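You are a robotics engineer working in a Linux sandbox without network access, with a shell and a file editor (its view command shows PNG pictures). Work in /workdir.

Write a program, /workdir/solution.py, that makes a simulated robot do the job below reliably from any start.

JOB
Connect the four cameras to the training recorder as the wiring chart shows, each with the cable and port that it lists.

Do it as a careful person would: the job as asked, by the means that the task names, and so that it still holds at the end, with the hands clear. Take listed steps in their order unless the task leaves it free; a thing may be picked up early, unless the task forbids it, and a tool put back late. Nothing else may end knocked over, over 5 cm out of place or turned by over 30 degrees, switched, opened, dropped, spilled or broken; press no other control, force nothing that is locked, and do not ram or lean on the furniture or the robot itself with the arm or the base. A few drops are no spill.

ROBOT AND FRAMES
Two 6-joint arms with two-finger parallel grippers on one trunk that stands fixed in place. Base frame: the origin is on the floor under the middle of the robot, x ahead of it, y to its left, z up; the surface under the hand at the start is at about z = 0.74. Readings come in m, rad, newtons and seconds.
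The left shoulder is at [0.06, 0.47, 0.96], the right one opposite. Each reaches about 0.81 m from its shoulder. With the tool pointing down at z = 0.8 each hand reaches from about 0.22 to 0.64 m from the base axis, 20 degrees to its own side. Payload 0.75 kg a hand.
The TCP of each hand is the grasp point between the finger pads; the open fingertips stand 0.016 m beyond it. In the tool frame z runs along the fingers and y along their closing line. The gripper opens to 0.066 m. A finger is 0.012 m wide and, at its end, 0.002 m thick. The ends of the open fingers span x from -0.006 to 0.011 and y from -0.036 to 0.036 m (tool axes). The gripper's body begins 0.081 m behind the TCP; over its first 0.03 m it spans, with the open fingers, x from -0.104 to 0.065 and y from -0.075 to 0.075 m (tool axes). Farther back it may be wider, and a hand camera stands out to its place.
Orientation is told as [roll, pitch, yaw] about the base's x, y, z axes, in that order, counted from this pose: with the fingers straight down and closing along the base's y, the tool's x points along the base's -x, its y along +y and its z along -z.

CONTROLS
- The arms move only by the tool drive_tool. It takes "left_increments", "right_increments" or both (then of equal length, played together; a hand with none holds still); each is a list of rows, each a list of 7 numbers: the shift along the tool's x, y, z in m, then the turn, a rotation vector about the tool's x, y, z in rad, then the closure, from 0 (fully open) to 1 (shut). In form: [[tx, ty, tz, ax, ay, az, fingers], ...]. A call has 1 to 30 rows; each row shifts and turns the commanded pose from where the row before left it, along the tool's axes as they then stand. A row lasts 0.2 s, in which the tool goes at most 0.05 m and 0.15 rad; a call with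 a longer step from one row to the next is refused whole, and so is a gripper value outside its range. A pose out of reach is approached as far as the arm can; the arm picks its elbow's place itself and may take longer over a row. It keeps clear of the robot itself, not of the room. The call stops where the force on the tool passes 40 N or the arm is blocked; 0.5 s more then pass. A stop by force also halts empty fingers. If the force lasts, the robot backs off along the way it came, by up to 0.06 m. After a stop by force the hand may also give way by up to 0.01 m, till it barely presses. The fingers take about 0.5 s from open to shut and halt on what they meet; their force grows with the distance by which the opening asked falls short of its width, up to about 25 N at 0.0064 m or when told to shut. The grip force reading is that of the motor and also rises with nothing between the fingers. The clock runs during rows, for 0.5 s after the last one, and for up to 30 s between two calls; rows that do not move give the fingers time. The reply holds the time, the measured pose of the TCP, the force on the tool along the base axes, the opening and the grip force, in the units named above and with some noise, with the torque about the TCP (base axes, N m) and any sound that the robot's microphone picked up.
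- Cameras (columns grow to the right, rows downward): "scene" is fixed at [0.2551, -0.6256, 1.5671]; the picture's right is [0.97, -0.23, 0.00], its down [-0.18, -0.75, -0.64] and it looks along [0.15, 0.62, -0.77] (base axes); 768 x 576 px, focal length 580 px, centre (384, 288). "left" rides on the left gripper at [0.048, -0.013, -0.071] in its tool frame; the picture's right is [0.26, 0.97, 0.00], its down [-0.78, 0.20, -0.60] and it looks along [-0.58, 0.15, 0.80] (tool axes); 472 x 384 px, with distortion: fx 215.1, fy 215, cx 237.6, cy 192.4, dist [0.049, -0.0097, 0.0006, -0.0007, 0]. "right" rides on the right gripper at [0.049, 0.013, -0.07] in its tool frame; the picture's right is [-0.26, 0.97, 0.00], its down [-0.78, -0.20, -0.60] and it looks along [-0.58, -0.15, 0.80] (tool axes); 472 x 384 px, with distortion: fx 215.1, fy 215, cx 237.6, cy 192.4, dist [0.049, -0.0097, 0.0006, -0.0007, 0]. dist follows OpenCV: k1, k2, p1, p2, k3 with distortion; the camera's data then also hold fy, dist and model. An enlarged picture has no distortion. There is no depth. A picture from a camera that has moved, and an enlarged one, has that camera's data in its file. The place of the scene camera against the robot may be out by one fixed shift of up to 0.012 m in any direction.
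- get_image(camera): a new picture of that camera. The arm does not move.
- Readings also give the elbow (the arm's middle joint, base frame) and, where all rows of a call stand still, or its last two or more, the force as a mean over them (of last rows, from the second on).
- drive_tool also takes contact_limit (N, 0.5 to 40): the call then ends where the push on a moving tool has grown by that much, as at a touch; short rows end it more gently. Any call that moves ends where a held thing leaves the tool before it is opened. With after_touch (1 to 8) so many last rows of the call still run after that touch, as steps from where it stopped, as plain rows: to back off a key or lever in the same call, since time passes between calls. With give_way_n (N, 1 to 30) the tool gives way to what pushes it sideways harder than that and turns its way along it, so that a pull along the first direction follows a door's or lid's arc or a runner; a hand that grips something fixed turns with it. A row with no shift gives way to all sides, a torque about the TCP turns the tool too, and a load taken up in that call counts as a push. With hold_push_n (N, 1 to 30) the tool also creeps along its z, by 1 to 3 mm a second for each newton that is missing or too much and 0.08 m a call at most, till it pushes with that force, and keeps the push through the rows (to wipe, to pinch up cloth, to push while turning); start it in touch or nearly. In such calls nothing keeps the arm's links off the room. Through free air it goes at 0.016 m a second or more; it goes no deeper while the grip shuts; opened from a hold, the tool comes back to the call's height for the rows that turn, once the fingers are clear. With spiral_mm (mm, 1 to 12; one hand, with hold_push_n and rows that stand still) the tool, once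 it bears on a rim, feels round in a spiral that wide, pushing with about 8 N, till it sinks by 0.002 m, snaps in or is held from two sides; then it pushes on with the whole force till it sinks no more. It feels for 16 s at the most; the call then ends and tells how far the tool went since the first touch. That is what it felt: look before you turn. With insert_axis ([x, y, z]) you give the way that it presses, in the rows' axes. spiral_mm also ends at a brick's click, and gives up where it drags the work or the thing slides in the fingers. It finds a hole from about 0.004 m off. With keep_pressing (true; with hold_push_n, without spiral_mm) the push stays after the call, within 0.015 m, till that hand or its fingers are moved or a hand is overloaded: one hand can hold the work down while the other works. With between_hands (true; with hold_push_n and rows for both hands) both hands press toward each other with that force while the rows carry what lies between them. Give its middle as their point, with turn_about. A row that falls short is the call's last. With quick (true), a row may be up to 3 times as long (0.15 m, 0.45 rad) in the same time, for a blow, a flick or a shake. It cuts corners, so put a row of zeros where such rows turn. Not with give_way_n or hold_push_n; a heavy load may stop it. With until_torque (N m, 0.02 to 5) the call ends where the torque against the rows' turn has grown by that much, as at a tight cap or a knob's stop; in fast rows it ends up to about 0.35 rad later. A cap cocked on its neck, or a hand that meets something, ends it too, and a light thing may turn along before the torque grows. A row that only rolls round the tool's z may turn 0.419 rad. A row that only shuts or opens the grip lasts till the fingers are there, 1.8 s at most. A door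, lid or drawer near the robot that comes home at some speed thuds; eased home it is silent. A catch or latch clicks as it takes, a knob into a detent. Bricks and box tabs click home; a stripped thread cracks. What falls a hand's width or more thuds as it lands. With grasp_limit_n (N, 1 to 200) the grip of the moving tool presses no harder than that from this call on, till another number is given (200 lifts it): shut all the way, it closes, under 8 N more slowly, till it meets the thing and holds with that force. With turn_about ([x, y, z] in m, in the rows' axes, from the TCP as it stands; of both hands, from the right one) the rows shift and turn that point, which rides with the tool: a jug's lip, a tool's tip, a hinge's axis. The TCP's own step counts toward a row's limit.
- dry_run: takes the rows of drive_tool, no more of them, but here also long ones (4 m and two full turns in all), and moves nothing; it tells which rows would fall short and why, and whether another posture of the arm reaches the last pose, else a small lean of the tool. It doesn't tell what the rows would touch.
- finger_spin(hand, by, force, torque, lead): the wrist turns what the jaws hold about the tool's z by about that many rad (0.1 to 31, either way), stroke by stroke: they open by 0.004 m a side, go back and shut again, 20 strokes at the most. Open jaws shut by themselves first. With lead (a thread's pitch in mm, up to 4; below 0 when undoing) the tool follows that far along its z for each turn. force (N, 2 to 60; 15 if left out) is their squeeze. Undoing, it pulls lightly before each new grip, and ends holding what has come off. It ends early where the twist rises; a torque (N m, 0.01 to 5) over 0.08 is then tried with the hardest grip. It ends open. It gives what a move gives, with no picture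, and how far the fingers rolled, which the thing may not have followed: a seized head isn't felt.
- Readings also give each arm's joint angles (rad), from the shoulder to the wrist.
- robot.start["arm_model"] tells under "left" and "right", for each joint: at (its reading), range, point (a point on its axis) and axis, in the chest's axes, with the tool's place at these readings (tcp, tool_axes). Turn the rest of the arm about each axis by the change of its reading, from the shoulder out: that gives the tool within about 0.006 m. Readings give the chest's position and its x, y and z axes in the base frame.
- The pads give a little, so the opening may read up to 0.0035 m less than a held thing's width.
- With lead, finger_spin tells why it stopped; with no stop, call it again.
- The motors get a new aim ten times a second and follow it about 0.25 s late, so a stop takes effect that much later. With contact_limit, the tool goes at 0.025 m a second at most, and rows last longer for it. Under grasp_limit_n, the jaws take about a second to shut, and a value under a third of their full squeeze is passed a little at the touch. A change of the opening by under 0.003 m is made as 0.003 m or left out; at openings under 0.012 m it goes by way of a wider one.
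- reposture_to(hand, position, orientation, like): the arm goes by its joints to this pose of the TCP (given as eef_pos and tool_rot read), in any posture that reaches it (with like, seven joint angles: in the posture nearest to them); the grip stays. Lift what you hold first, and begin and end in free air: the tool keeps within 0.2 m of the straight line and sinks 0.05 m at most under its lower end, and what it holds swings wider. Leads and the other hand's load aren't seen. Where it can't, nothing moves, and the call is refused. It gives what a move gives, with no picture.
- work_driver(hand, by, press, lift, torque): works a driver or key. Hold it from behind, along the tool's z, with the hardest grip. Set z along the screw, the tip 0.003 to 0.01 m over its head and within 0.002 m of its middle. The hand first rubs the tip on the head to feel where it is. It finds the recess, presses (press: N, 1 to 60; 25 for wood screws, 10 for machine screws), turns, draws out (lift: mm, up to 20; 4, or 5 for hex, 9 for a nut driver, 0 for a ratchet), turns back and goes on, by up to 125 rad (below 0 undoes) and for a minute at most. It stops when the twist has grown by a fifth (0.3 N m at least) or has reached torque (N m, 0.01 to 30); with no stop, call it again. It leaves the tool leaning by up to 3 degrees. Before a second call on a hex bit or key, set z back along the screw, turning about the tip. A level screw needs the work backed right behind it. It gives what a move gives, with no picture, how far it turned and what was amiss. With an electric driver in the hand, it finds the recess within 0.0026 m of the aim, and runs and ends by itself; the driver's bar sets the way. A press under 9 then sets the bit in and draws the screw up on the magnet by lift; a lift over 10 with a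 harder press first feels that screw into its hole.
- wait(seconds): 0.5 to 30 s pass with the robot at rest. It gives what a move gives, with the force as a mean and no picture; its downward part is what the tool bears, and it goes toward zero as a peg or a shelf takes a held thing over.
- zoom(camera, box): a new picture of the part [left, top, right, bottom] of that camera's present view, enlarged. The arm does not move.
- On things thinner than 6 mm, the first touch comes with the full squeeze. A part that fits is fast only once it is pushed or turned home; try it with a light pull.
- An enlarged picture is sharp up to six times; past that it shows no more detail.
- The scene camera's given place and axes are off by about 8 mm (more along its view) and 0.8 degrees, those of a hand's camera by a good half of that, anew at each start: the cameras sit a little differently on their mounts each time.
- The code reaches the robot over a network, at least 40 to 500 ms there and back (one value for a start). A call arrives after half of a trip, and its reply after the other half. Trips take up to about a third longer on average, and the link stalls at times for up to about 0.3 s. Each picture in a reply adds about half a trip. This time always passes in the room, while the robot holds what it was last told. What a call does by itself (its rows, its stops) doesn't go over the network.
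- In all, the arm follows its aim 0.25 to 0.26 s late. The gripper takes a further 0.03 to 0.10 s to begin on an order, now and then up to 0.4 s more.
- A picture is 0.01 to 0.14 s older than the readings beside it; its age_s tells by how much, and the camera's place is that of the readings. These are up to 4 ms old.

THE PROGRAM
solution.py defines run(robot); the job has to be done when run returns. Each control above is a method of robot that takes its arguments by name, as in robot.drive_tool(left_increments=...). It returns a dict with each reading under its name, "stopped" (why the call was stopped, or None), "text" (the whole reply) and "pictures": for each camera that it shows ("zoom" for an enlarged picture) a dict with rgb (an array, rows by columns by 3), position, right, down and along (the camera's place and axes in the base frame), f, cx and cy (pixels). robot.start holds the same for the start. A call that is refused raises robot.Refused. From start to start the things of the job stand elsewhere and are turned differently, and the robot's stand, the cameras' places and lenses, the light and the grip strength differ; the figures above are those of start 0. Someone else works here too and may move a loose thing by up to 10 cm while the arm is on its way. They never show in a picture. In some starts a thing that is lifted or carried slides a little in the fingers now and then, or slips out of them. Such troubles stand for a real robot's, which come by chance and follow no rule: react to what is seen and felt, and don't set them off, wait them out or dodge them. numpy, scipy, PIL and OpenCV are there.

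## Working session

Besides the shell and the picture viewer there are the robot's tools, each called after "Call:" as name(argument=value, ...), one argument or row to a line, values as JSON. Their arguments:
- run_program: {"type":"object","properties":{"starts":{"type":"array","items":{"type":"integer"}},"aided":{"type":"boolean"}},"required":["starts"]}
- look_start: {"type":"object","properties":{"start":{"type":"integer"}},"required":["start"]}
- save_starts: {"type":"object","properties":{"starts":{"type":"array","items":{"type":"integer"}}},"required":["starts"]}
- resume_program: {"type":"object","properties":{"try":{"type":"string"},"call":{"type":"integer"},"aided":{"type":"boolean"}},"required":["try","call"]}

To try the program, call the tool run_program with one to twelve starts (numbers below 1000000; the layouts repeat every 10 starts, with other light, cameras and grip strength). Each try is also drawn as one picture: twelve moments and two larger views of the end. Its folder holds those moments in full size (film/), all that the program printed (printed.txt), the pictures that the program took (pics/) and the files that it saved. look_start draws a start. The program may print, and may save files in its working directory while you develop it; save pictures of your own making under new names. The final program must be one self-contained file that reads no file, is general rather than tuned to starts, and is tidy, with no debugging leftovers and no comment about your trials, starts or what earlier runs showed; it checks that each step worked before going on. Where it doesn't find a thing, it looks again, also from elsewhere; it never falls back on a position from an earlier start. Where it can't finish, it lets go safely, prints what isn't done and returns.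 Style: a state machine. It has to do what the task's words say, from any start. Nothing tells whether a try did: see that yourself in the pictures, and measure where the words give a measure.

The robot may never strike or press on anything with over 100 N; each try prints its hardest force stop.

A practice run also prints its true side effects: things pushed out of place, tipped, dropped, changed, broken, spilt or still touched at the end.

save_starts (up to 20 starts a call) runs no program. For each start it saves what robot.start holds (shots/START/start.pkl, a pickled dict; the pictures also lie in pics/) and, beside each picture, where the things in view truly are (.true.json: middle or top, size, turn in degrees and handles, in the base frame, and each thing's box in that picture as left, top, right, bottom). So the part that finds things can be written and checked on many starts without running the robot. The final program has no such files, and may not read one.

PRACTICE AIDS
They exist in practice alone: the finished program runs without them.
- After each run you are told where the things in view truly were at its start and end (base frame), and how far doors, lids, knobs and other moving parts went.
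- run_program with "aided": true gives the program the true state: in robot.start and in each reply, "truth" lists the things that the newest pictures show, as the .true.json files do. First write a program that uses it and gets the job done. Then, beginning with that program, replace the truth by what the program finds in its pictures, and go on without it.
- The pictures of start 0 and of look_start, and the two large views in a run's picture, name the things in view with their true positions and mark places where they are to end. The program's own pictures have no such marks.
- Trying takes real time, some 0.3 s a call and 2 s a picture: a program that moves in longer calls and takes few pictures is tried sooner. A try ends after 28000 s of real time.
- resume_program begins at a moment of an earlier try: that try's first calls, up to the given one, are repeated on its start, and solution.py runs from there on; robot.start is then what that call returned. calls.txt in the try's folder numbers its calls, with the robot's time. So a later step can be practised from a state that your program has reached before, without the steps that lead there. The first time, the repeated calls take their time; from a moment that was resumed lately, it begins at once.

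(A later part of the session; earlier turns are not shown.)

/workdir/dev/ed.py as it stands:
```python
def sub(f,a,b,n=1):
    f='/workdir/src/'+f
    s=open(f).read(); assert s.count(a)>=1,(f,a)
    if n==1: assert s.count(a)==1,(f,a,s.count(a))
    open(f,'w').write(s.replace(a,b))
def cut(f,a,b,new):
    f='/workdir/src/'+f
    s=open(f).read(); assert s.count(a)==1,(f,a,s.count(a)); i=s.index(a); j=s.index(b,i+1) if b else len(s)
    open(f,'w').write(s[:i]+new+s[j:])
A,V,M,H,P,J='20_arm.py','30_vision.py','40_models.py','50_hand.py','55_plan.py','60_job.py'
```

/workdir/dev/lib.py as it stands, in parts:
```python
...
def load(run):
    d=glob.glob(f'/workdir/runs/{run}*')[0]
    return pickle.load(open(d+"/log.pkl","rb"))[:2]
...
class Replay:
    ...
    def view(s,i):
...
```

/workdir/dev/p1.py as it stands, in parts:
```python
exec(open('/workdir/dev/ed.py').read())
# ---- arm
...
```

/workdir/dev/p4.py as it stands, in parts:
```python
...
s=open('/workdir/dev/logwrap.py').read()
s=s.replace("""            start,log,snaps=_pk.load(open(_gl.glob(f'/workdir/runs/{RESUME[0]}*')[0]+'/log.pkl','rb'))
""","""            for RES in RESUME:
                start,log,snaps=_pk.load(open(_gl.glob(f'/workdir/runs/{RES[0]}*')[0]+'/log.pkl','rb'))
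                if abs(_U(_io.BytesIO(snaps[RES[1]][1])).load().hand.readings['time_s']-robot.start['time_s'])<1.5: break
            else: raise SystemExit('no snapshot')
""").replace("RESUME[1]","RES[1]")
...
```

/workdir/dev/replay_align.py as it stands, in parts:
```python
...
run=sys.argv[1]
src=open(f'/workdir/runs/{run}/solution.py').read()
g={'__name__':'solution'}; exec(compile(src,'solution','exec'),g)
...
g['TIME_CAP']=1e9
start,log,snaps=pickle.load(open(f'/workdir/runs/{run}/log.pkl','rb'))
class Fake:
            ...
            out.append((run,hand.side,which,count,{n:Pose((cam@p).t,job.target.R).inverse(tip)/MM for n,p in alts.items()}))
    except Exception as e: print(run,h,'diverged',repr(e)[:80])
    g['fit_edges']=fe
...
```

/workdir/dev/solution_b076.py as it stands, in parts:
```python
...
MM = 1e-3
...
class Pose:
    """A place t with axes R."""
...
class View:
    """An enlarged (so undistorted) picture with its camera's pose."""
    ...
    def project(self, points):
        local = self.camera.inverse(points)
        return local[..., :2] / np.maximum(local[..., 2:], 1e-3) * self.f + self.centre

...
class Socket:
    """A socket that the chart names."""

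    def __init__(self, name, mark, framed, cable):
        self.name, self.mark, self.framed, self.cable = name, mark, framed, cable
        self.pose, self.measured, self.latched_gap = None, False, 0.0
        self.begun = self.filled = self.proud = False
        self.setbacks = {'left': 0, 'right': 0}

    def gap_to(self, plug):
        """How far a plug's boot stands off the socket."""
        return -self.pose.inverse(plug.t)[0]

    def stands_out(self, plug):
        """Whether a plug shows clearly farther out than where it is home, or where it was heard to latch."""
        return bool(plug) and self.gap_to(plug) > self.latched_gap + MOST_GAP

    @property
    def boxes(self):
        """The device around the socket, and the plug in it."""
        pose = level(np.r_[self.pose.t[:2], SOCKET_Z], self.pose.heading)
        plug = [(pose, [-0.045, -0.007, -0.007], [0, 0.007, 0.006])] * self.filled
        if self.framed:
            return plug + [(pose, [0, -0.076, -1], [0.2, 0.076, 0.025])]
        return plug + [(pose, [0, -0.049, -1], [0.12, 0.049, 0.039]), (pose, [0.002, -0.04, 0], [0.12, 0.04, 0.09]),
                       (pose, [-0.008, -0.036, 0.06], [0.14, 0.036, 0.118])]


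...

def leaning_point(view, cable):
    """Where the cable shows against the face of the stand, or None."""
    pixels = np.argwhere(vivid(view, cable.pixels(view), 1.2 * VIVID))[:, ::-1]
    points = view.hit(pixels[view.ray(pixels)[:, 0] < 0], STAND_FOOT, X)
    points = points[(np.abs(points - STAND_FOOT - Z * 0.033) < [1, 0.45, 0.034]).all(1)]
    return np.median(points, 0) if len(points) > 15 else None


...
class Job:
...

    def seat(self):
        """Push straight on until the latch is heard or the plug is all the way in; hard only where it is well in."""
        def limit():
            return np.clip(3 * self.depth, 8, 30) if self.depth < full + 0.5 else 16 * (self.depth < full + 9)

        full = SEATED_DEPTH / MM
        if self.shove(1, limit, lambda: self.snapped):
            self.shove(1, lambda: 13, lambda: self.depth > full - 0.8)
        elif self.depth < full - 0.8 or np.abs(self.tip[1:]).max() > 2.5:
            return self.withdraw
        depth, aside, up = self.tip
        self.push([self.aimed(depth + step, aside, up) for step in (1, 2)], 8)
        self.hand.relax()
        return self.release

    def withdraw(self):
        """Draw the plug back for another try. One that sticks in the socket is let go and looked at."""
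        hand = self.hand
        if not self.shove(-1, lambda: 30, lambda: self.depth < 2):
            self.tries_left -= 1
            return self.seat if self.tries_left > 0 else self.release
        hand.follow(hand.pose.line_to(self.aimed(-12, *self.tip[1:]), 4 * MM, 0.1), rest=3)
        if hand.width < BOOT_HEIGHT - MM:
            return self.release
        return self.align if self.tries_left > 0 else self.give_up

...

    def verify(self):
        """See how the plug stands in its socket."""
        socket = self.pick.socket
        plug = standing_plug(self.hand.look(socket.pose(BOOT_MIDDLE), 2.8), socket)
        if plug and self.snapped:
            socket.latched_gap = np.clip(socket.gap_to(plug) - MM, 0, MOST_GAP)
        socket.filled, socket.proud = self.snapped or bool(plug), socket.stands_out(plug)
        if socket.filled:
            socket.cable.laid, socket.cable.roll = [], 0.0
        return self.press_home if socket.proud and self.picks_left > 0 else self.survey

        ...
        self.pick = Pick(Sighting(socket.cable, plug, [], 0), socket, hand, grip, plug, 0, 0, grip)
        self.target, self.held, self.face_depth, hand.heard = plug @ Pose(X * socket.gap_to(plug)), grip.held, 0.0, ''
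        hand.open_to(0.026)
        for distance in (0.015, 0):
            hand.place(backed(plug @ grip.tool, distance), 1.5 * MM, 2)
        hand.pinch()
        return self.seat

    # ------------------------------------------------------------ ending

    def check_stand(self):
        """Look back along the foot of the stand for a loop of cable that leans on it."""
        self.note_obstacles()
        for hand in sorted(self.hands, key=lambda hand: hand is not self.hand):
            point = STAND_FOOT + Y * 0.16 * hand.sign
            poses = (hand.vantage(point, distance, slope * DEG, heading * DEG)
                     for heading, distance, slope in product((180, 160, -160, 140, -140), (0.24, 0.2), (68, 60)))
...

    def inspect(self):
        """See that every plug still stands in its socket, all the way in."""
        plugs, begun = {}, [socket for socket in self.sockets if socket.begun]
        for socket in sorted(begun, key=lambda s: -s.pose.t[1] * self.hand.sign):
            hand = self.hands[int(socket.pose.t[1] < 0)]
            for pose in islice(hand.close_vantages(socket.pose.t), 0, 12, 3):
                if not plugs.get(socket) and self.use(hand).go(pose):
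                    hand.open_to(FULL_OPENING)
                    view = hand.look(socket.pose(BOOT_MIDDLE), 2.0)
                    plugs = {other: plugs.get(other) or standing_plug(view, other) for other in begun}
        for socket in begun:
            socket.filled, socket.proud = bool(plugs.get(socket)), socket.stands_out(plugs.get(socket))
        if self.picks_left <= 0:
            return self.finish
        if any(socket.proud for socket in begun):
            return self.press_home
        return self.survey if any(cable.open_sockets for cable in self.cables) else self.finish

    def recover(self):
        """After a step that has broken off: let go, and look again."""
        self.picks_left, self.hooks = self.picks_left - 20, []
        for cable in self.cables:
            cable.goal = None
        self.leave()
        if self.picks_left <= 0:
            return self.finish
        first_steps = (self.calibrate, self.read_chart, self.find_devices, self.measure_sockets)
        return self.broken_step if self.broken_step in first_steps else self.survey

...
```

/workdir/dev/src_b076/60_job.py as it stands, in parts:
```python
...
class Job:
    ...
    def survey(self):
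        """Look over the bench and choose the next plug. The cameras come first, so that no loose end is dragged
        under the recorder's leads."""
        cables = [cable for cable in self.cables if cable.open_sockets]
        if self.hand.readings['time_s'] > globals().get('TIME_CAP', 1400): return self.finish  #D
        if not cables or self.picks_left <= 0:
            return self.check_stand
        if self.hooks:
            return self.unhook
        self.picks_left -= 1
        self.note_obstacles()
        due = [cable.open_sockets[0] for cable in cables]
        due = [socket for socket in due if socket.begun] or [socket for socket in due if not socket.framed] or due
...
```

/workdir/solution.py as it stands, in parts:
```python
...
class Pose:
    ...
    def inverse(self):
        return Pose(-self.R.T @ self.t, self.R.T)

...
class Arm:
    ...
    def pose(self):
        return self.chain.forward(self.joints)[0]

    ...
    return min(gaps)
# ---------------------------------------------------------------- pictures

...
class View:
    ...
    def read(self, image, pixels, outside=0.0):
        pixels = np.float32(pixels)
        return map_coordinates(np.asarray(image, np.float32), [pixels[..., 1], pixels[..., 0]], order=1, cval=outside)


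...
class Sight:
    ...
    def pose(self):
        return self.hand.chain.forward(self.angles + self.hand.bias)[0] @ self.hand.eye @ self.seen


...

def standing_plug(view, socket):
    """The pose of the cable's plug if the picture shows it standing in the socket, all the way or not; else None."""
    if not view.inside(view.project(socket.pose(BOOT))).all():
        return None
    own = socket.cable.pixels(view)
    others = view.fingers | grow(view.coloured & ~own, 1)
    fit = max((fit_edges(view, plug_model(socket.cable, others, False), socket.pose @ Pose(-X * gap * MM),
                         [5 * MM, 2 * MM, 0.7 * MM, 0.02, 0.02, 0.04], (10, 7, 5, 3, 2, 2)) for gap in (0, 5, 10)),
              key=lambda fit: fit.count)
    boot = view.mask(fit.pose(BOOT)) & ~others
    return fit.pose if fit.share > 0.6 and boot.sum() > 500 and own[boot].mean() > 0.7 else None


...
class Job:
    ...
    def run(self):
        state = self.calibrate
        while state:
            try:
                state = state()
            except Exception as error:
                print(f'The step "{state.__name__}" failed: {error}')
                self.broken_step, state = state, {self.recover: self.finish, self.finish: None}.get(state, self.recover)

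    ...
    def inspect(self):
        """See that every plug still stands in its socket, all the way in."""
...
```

View /tmp/m.png

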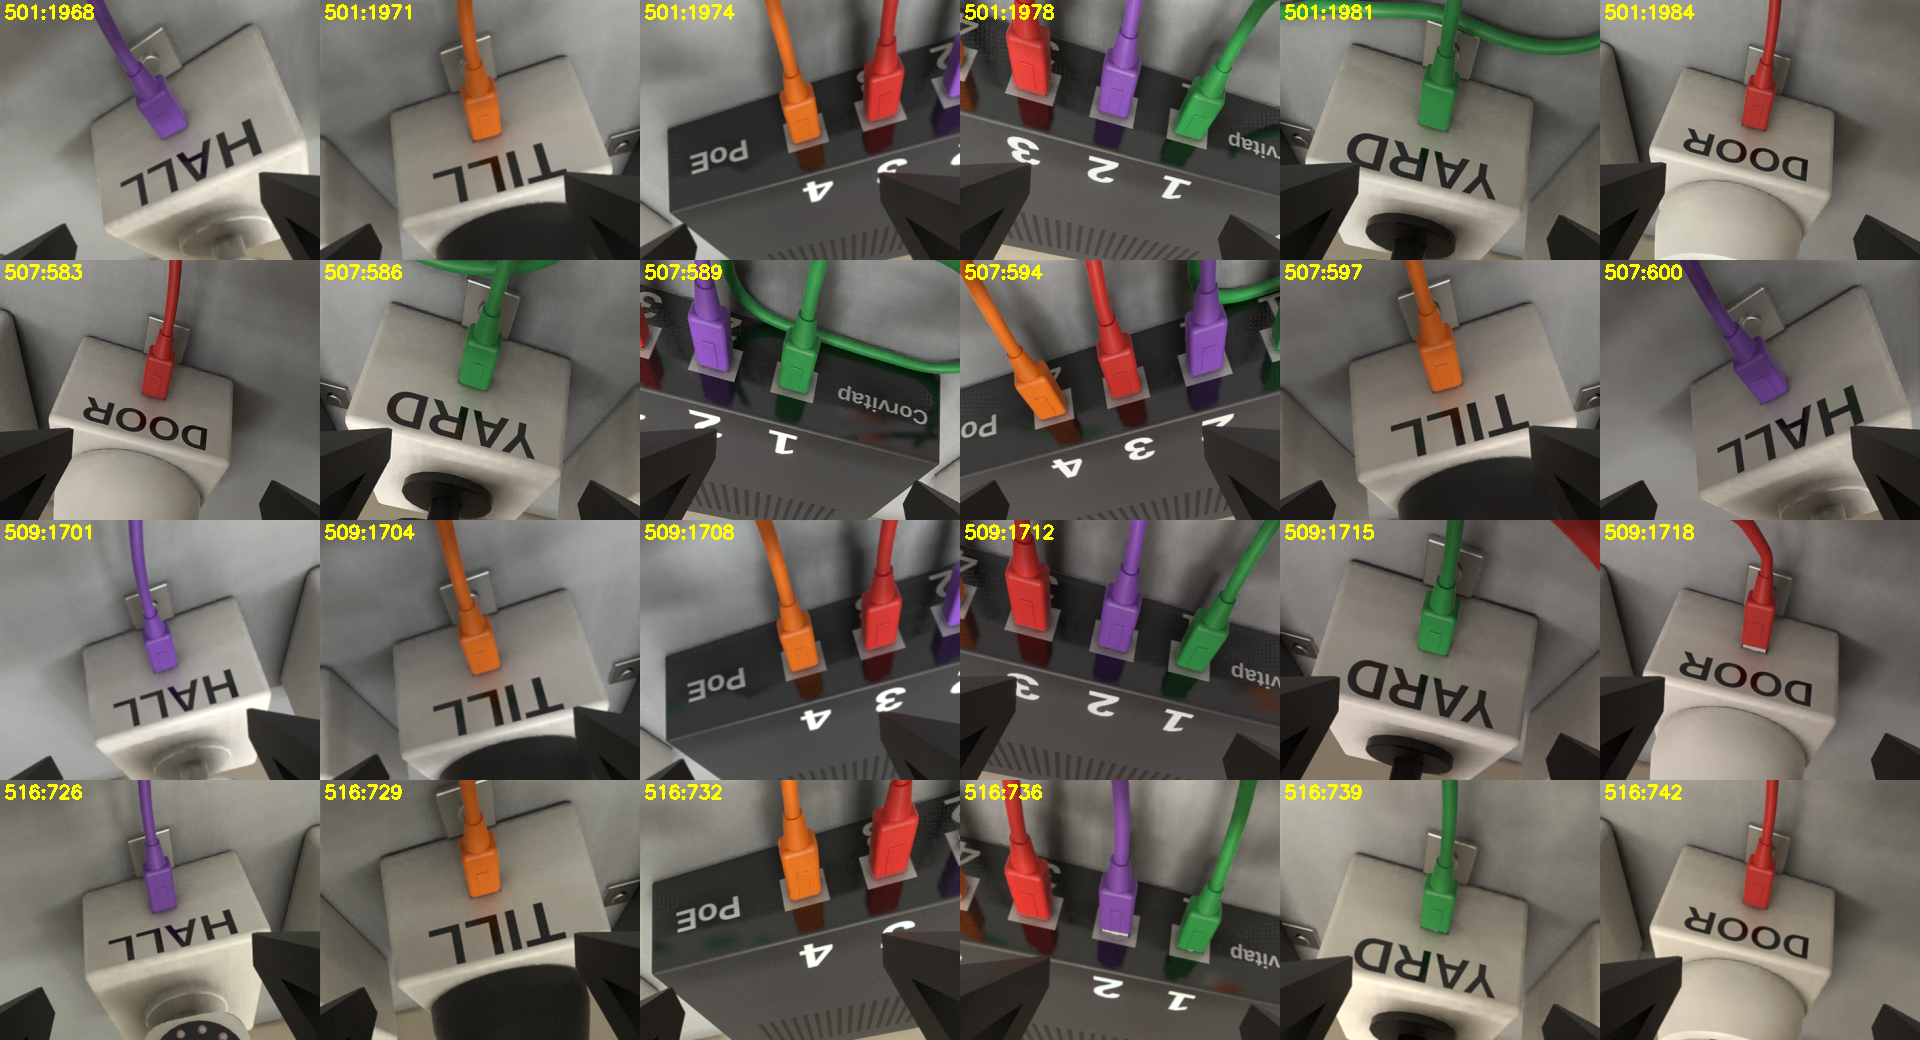

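View /workdir/runs/076_start501/film.png

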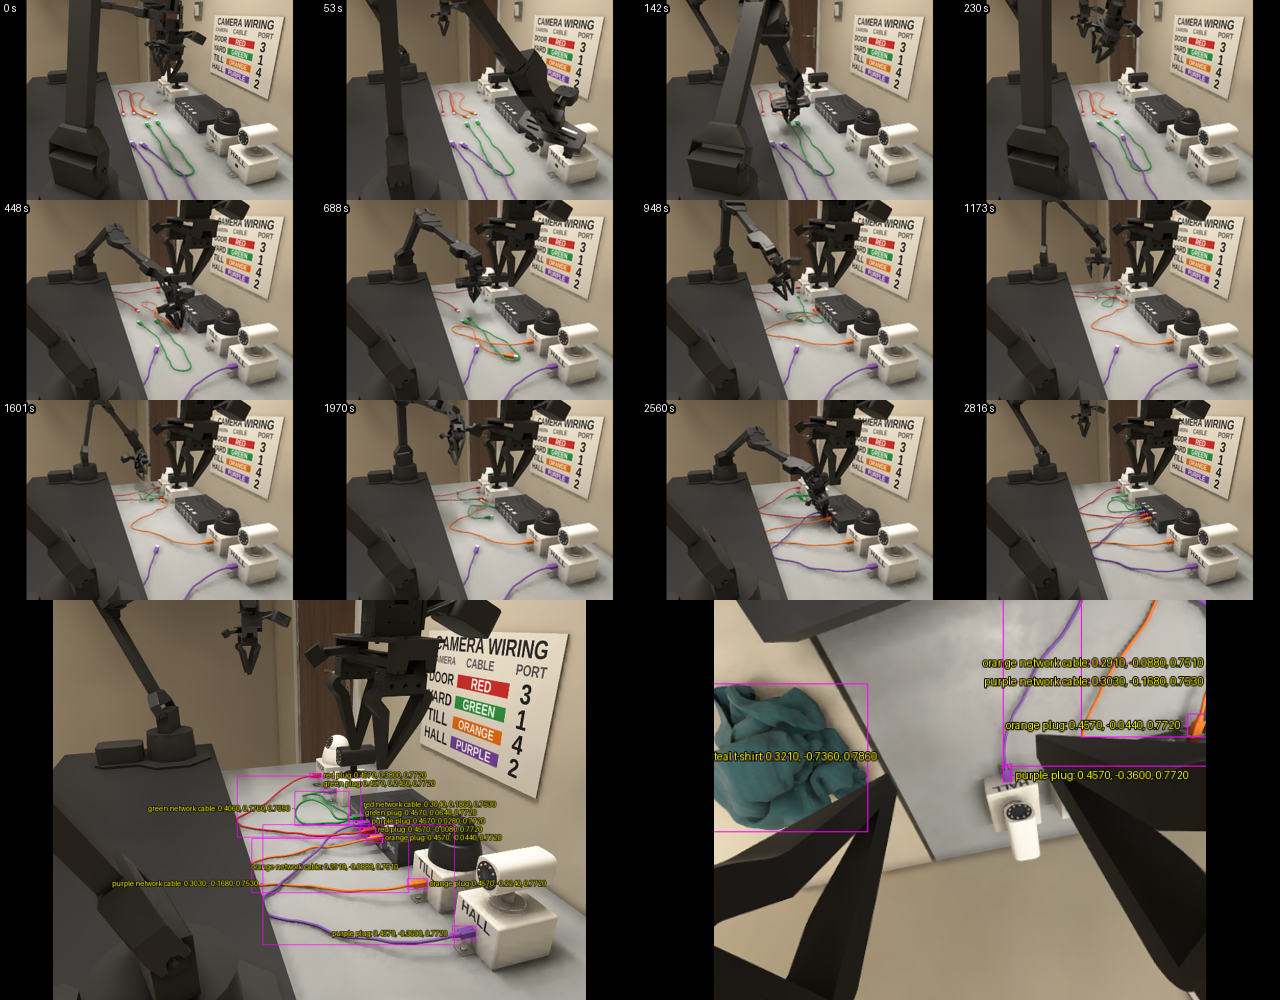

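```bash
cd /workdir && sed -n 1,40p src/40_models.py | cut -c1-170 | grep -n "NOSE\|BOOT" ; cat > dev/replay_gap.py <<'E'
import sys,re,pickle,io,cv2,numpy as np
run=sys.argv[1]
src=open(f'/workdir/runs/{run}/solution.py').read()
g={'__name__':'solution'}; exec(compile(src,'solution','exec'),g)
g['dbg']=g['say']=g['shot']=lambda *a,**k:None
g['TIME_CAP']=1e9
start,log,snaps=pickle.load(open(f'/workdir/runs/{run}/log.pkl','rb'))
base=min(snaps) if 'RESUME=' in src else 0
class Fake:
    def __init__(s,k): s.k=k; s.start=start; s.Refused=RuntimeError
    def __getattr__(s,n):
        def f(**kw):
            name,_,_,q=log[s.k-base]; s.k+=1
            assert name==n,(name,n,s.k)
            o=dict(q); o['text']=''; o['pictures']={c:{**p,'rgb':cv2.imdecode(np.frombuffer(p['rgb'],np.uint8),1)} for c,p in q['pictures'].items()}
            return o
        return f
out=[]
ks=[k for k in snaps if snaps[k][0]=='inspect'][-1:]
for k in ks:
    r=Fake(k); job=g['Job'](r); job.__dict__.update(g['_U'](io.BytesIO(snaps[k][1])).load().__dict__)
    for hand in job.hands: hand.robot=r
    sp=g['standing_plug']
    def spy(view,socket):
        plug=sp(view,socket)
        if plug:
            out.append(dict(run=run,k=r.k,name=socket.name,framed=socket.framed,gap=-socket.pose.inverse(plug.t)[0]*1e3,
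                 rgb=cv2.imencode('.png',np.uint8(np.clip(view.rgb,0,255)))[1].tobytes(),f=view.f,centre=view.centre,cam=(view.camera.t,view.camera.R),plug=(plug.t,plug.R),socket=(socket.pose.t,socket.pose.R)))
        return plug
    g['standing_plug']=spy
    try: job.inspect()
    except Exception as e: print(run,'diverged',repr(e)[:80])
pickle.dump(out,open(f'/tmp/gap_{run}.pkl','wb'))
E
cd /tmp && time (ls -d /workdir/runs/06[0-8]_* /workdir/runs/072_* /workdir/runs/075_* | while read d; do [ -f $d/log.pkl ] && basename $d; done | tee /tmp/runs.txt | OMP_NUM_THREADS=1 xargs -P2 -n1 python3 /workdir/dev/replay_gap.py 2>&1 | tail -5); wc -l < /tmp/runs.txt
```

```text
29:BOOT_LENGTH, BOOT_WIDTH, BOOT_HEIGHT = 23.3 * MM, 13.85 * MM, 11 * MM
30:NOSE_LENGTH, CONE_LENGTH = 13.5 * MM, 10 * MM
31:CONE_END, BOOT_MIDDLE, NOSE_TIP = -X * (BOOT_LENGTH + CONE_LENGTH), -X * BOOT_LENGTH / 2, X * NOSE_LENGTH
32:LYING_Z = TABLE_Z + BOOT_HEIGHT / 2
Traceback (most recent call last):
  File "/workdir/dev/replay_gap.py", line 21, in <module>
    r=Fake(k); job=g['Job'](r); job.__dict__.update(g['_U'](io.BytesIO(snaps[k][1])).load().__dict__)
                                                    ~~~~~~~~~~~~~~~~~~~~~~~~~~~~~~~~~~~~~^^
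AttributeError: Can't get attribute 'Refused' on <module '__main__' from '/workdir/dev/replay_gap.py'>
84
real	0m57.101s
user	1m29.659s
sys	0m7.614s
```

```bash
cd /workdir && sed -n 29,42p src/40_models.py | cut -c1-170; cat > dev/gaplib.py <<'E'
import pickle,glob,cv2,numpy as np
g={'__name__':'solution'}; exec(open('/workdir/dev/solution_b076.py').read(),g)
globals().update({k:v for k,v in g.items() if not k.startswith('__')})
def load():
    R=[r for f in sorted(glob.glob('/tmp/gap_*.pkl')) for r in pickle.load(open(f,'rb'))]
    return R
def view_of(r):
    R=r['cam'][1]; v=View(dict(rgb=cv2.imdecode(np.frombuffer(r['rgb'],np.uint8),1),right=R[:,0],down=R[:,1],along=R[:,2],position=r['cam'][0],f=r['f'],cx=r['centre'][0]+.5,cy=r['centre'][1]+.5))
    return v,Pose(*r['plug'])
def patch(v,plug,z=4.1):
    x,y=np.meshgrid(np.arange(-2,8,.1),np.arange(-10,10,.1),indexing='ij')
    px=v.project(plug(np.stack([x,y,0*x+z],-1)*MM))
    return np.stack([v.read(v.rgb[...,c],px) for c in range(3)],-1)
def sheet(R,cols,label,path='/tmp/m.png'):
    ims=[]
    for r in R:
        im=np.uint8(np.clip(patch(*view_of(r)),0,255))[...,::-1].copy()
        im=np.vstack([np.zeros((16,200,3),np.uint8),im]); cv2.putText(im,label(r),(2,12),0,0.42,(0,255,255),1); ims.append(im)
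    while len(ims)%cols: ims.append(np.zeros_like(ims[0]))
    cv2.imwrite(path,np.vstack([np.hstack(ims[i:i+cols]) for i in range(0,len(ims),cols)]))
E
python3 - <<'E'
exec(open('/workdir/dev/gaplib.py').read())
R=load(); print(len(R), len({r['run'] for r in R}))
R.sort(key=lambda r:-r['gap'])
sheet(R[:40]+R[200:216],8,lambda r:f"{r['run'][:3]}_{r['run'][-3:]} {r['k']} gap {r['gap']:.1f}")
E
```

```text
BOOT_LENGTH, BOOT_WIDTH, BOOT_HEIGHT = 23.3 * MM, 13.85 * MM, 11 * MM
NOSE_LENGTH, CONE_LENGTH = 13.5 * MM, 10 * MM
CONE_END, BOOT_MIDDLE, NOSE_TIP = -X * (BOOT_LENGTH + CONE_LENGTH), -X * BOOT_LENGTH / 2, X * NOSE_LENGTH
LYING_Z = TABLE_Z + BOOT_HEIGHT / 2
VIVID = 0.27


def plug_solids():
    """Corner points of the boot, the cone behind it, the nose and a stub of cable."""
    signs = np.array([[a, b, c] for a in (1, -1) for b in (1, -1) for c in (1, -1)])
    arc = np.linspace(0, np.pi / 2, 5)
    octant = np.array([[np.cos(e) * np.cos(a), np.cos(e) * np.sin(a), np.sin(e)] for e in arc for a in arc])
    corner = np.array([BOOT_LENGTH, BOOT_WIDTH, BOOT_HEIGHT]) / 2 + (octant - 1) * 2 * MM
    boot = (corner[None] * signs[:, None]).reshape(-1, 3) - X * BOOT_LENGTH / 2
446 57
```

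View /tmp/m.png

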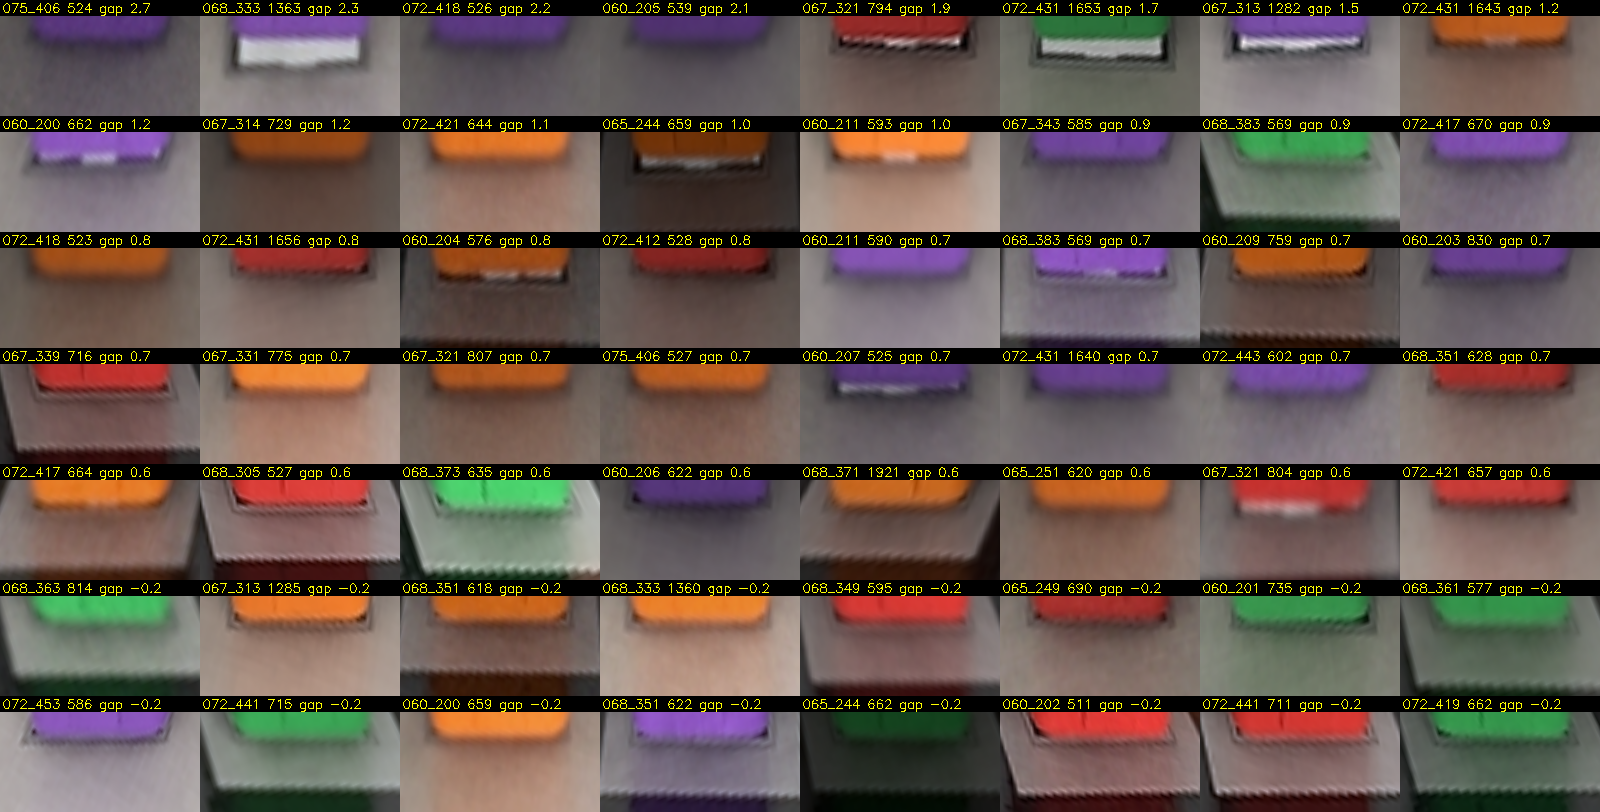

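```bash
cd /workdir && sed -n 43,50p src/40_models.py | cut -c1-170; cat >> dev/gaplib.py <<'E'
def bare_nose(view, plug):
    x, y = np.meshgrid(np.arange(-1, 6, 0.1), np.linspace(-4.5, 4.5, 15))
    pixels = view.project(plug(np.stack([x, y, 0 * x + 4.1], -1) * MM))
    white = np.median(view.read(view.rgb.min(2), pixels), 0)
    face = np.median(view.read(view.grey, pixels)[:, -20:])
    return (white[:50] > 1.1 * face + 5).sum() * 0.1 * MM, white[:50].max() / face, face
E
python3 - <<'E'
exec(open('/workdir/dev/gaplib.py').read())
R=load()
for r in R: r['w'],r['p'],r['face']=bare_nose(*view_of(r))
R.sort(key=lambda r:(-r['w'],-r['p']))
print([round(r['w']*1e3,1) for r in R[:40]], 'face max',np.percentile([r['face'] for r in R],[50,95,100]))
sheet(R[:32],8,lambda r:f"{r['run'][-3:]} g{r['gap']:.1f} w{r['w']*1e3:.1f} p{r['p']:.2f} {r['face']:.0f}")
E
```

```text
    nose = np.vstack([np.c_[np.full(4, x), signs[:4, 1:] * (np.array([5.87, 4.03]) - cut) * MM]
                      for x, cut in ((0, 0), (NOSE_LENGTH - 0.9 * MM, 0), (NOSE_LENGTH, 0.9))])
    circle = np.linspace(0, 2 * np.pi, 24, endpoint=False)

    def round_part(*rings):
        return np.vstack([np.c_[np.full(24, x), r * np.cos(circle), r * np.sin(circle)] for x, r in rings])

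    end = -BOOT_LENGTH - CONE_LENGTH
[np.float64(5.0), np.float64(4.4), np.float64(2.3), np.float64(1.5), np.float64(0.9), np.float64(0.7), np.float64(0.6), np.float64(0.6), np.float64(0.4), np.float64(0.3), np.float64(0.0), np.float64(0.0), np.float64(0.0), np.float64(0.0), np.float64(0.0), np.float64(0.0), np.float64(0.0), np.float64(0.0), np.float64(0.0), np.float64(0.0), np.float64(0.0), np.float64(0.0), np.float64(0.0), np.float64(0.0), np.float64(0.0), np.float64(0.0), np.float64(0.0), np.float64(0.0), np.float64(0.0), np.float64(0.0), np.float64(0.0), np.float64(0.0), np.float64(0.0), np.float64(0.0), np.float64(0.0), np.float64(0.0), np.float64(0.0), np.float64(0.0), np.float64(0.0), np.float64(0.0)] face max [108.42612457 143.42494965 167.43060303]
```

View /tmp/m.png

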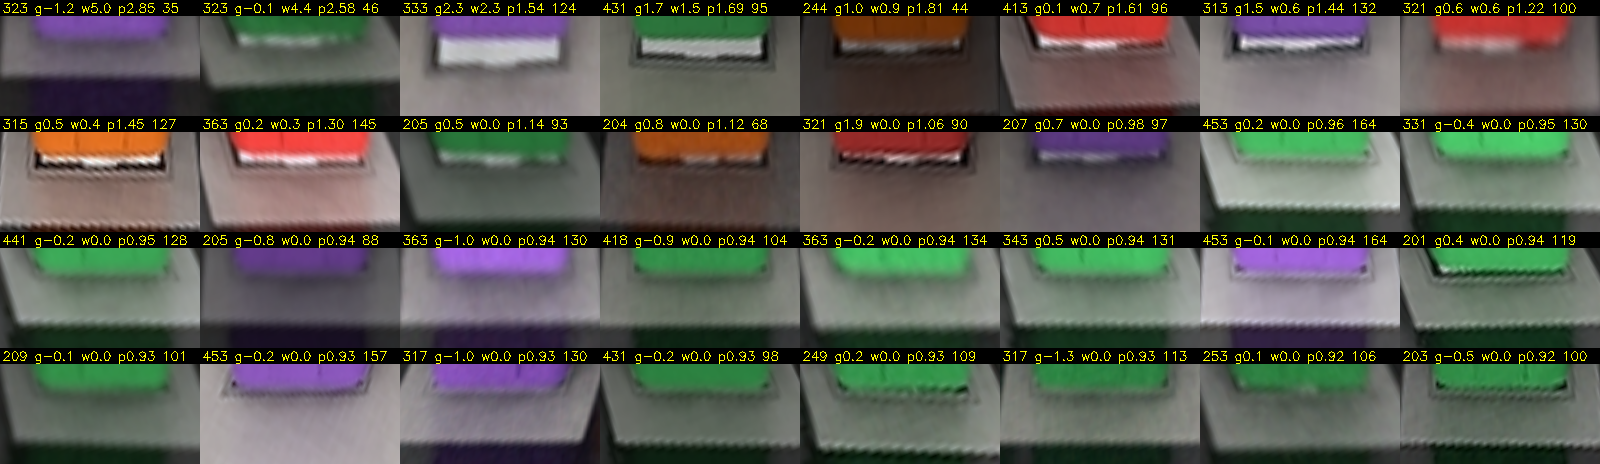

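```bash
cd /workdir && cat >> dev/gaplib.py <<'E'
def bare_nose(view, plug):
    def rows(ys):
        x, y = np.meshgrid(np.arange(-1, 3, 0.1), ys)
        return view.project(plug(np.stack([x, y, 0 * x + 4], -1) * MM))
    white = np.median(view.read(view.rgb.min(2), rows(np.linspace(-4.5, 4.5, 15))), 0)
    face = np.percentile(view.read(view.grey, rows([-9, -8.5, -8, 8, 8.5, 9])), 75)
    return (white > face + 5).sum() * 0.1 * MM, white.max() / face, face
E
python3 - <<'E'
exec(open('/workdir/dev/gaplib.py').read())
R=load()
for r in R: r['w'],r['p'],r['face']=bare_nose(*view_of(r))
R.sort(key=lambda r:(-r['w'],-r['p']))
print([round(float(r['w'])*1e3,1) for r in R[:24]])
sheet(R[:24],8,lambda r:f"{r['run'][-3:]} g{r['gap']:.1f} w{r['w']*1e3:.1f} p{r['p']:.2f} {r['face']:.0f}")
E
grep -n "def inserters" -A12 src/55_plan.py | cut -c1-170; sed -n 354,362p src/60_job.py
```

```text
[2.4, 1.5, 0.8, 0.7, 0.6, 0.6, 0.5, 0.3, 0.3, 0.2, 0.0, 0.0, 0.0, 0.0, 0.0, 0.0, 0.0, 0.0, 0.0, 0.0, 0.0, 0.0, 0.0, 0.0]
77:def inserters(socket, hands):
78-    """The hands and square grips that serve for a socket, with how much worse each is than the best."""
79-    costs = {(hand, grip): grip.cost + insertion_cost(hand, socket, grip.held, 2 * MM)
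80-             + sum(3 * np.isinf(insertion_cost(hand, socket, grip.held @ pitched(slip))) for slip in (-3 * DEG, 3 * DEG))
81-             for hand in hands for grip in PLUG_GRIPS if grip.square}
82-    return {way: cost - min(costs.values()) for way, cost in costs.items() if cost < np.inf}
83-
84-
85-def can_take(hand, plug, grip, spare=4 * MM):
86-    return ((plug @ grip.tool)(GRIPPER_BODY)[:, 2].min() > TABLE_Z + 8 * MM
87-            and all(hand.can(backed(plug @ grip.tool, distance), 3 * MM + spare, spare) for distance in (0, 0.04, HOVER)))
88-
89-
        """Look over the bench and choose the next plug. The cameras come first, so that no loose end is dragged
        under the recorder's leads."""
        cables = [cable for cable in self.cables if cable.open_sockets]
        if self.hand.readings['time_s'] > globals().get('TIME_CAP', 1400): return self.finish  #D
        if not cables or self.picks_left <= 0:
            return self.check_stand
        if self.hooks:
            return self.unhook
        self.picks_left -= 1
```

View /tmp/m.png

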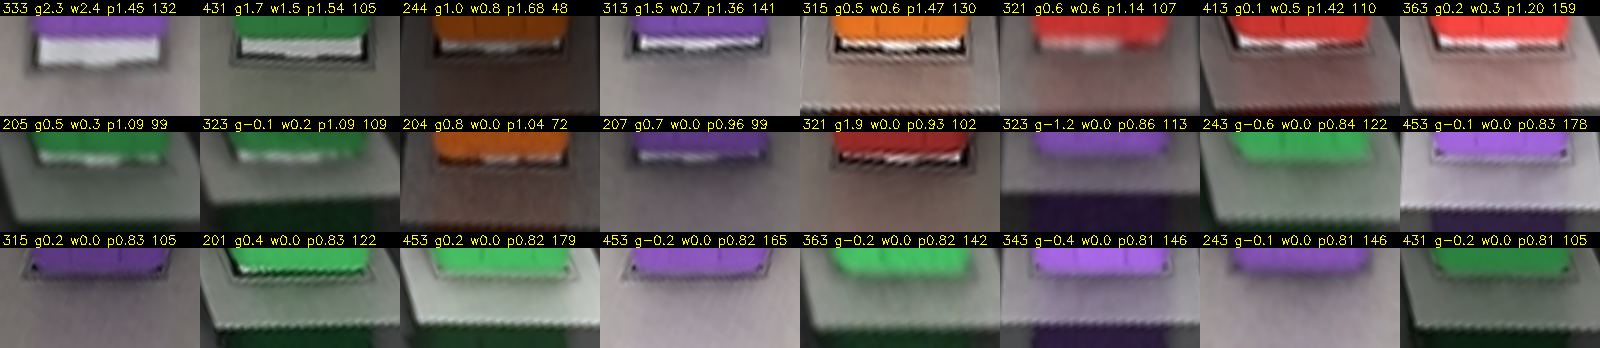

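```bash
cd /workdir && cat > /tmp/e.py <<'E'
exec(open('/workdir/dev/ed.py').read())
sub(P,'''def leaning_point(view, cable):''','''def shows_nose(view, plug):
    """Whether a strip of a standing plug's clear nose shows before the boot, brighter than the face beside it."""
    def read(image, ys):
        x, y = np.meshgrid(np.arange(-1, 3, 0.1), ys)
        return view.read(image, view.project(plug(np.stack([x, y, 0 * x + 4], -1) * MM)))

    strip = np.median(read(view.rgb.min(2), np.linspace(-4.5, 4.5, 15)), 0).max()
    return strip > np.percentile(read(view.grey, [-9, -8.5, -8, 8, 8.5, 9]), 75)


def leaning_point(view, cable):''')
sub(H,'''    """A socket that the chart names."""''','''    """A socket that the chart names. Its plug is proud if it is not in as far as the latch,
    and slack if it has only been drawn back within the latch's play."""''')
sub(H,'''        self.begun = self.filled = self.proud = False
        self.setbacks = {'left': 0, 'right': 0}
''','''        self.begun = self.filled = self.proud = self.slack = False
        self.setbacks, self.presses_left = {'left': 0, 'right': 0}, 2
''')
s=open(J).read()
a=s.index('    def seat(self):'); b=s.index('    def withdraw(self):')
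print(s[a:b])
a=s.index('    def verify(self):'); b=s.index('    # ------------------------------------------------------------ ending')
print(s[a:b])
a=s.index('    def inspect(self):'); b=s.index('    def recover(self):')
print(s[a:b])
E
python3 /tmp/e.py
```

```text
Traceback (most recent call last):
  File "/tmp/e.py", line 20, in <module>
    s=open(J).read()
      ~~~~^^^
FileNotFoundError: [Errno 2] No such file or directory: '60_job.py'
```

```bash
cd /workdir && cat dev/ed.py; diff -r dev/src_b076 src | grep -c '^[<>]'; awk '/    def seat\(self\)/,/    def withdraw/' src/60_job.py; awk '/    def verify\(self\)/,/-- ending/' src/60_job.py; awk '/    def inspect\(self\)/,/    def recover/' src/60_job.py
```

```text
def sub(f,a,b,n=1):
    f='/workdir/src/'+f
    s=open(f).read(); assert s.count(a)>=1,(f,a)
    if n==1: assert s.count(a)==1,(f,a,s.count(a))
    open(f,'w').write(s.replace(a,b))
def cut(f,a,b,new):
    f='/workdir/src/'+f
    s=open(f).read(); assert s.count(a)==1,(f,a,s.count(a)); i=s.index(a); j=s.index(b,i+1) if b else len(s)
    open(f,'w').write(s[:i]+new+s[j:])
A,V,M,H,P,J='20_arm.py','30_vision.py','40_models.py','50_hand.py','55_plan.py','60_job.py'
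17
    def seat(self):
        """Push straight on until the latch is heard or the plug is all the way in; hard only where it is well in."""
        def limit():
            return np.clip(3 * self.depth, 8, 30) if self.depth < full + 0.5 else 16 * (self.depth < full + 9)

        full = SEATED_DEPTH / MM
        if self.shove(1, limit, lambda: self.snapped):
            self.shove(1, lambda: 13, lambda: self.depth > full - 0.8)
        elif self.depth < full - 0.8 or np.abs(self.tip[1:]).max() > 2.5:
            return self.withdraw
        depth, aside, up = self.tip
        self.push([self.aimed(depth + step, aside, up) for step in (1, 2)], 8)
        dbg('pressed', np.round(self.tip, 1))  #D
        self.hand.relax()
        return self.release

    def withdraw(self):
    def verify(self):
        """See how the plug stands in its socket."""
        socket = self.pick.socket
        plug = standing_plug(self.hand.look(socket.pose(BOOT_MIDDLE), 2.8), socket)
        if not plug: say('not seen')  #D
        if plug and self.snapped:
            socket.latched_gap = np.clip(socket.gap_to(plug) - MM, 0, MOST_GAP)
        socket.filled, socket.proud = self.snapped or bool(plug), socket.stands_out(plug)
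        if socket.filled:
            socket.cable.laid, socket.cable.roll = [], 0.0
        return self.press_home if socket.proud and self.picks_left > 0 else self.survey

    def press_home(self):
        """Pinch a plug that stands proud of its socket, to push it in."""
        socket = next(socket for socket in self.sockets if socket.proud)
        say('proud', socket.name)  #D
        self.picks_left, self.tries_left, socket.filled = self.picks_left - 5, 3, False
        self.note_obstacles()
        ways, socket.filled, socket.proud = inserters(socket, self.hands), True, False
        if not ways:
            return self.survey
        hand, grip = min(ways, key=ways.get)
        self.use(hand).open_to(FULL_OPENING, 0)
        plug = hand.go(backed(socket.pose @ grip.tool, 0.05)) and standing_plug(hand.look(socket.pose(BOOT_MIDDLE), 2.8), socket)
        if not socket.stands_out(plug):
            return self.survey
        plug, socket.filled = Pose(plug.t, socket.pose.R), False
        self.pick = Pick(Sighting(socket.cable, plug, [], 0), socket, hand, grip, plug, 0, 0, grip)
        self.target, self.held, self.face_depth, hand.heard = plug @ Pose(X * socket.gap_to(plug)), grip.held, 0.0, ''
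        hand.open_to(0.026)
        for distance in (0.015, 0):
            hand.place(backed(plug @ grip.tool, distance), 1.5 * MM, 2)
        hand.pinch()
        return self.seat

    # ------------------------------------------------------------ ending
    def inspect(self):
        """See that every plug still stands in its socket, all the way in."""
        plugs, begun = {}, [socket for socket in self.sockets if socket.begun]
        for socket in sorted(begun, key=lambda s: -s.pose.t[1] * self.hand.sign):
            hand = self.hands[int(socket.pose.t[1] < 0)]
            for pose in islice(hand.close_vantages(socket.pose.t), 0, 12, 3):
                if not plugs.get(socket) and self.use(hand).go(pose):
                    hand.open_to(FULL_OPENING)
                    view = hand.look(socket.pose(BOOT_MIDDLE), 2.0)
                    shot(view, 'inspect', socket.pose)  #D
                    plugs = {other: plugs.get(other) or standing_plug(view, other) for other in begun}
        for socket in begun:
            socket.filled, socket.proud = bool(plugs.get(socket)), socket.stands_out(plugs.get(socket))
            if not socket.filled: say('unplugged', socket.name)  #D
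        if self.picks_left <= 0:
            return self.finish
        if any(socket.proud for socket in begun):
            return self.press_home
        return self.survey if any(cable.open_sockets for cable in self.cables) else self.finish

    def recover(self):
```

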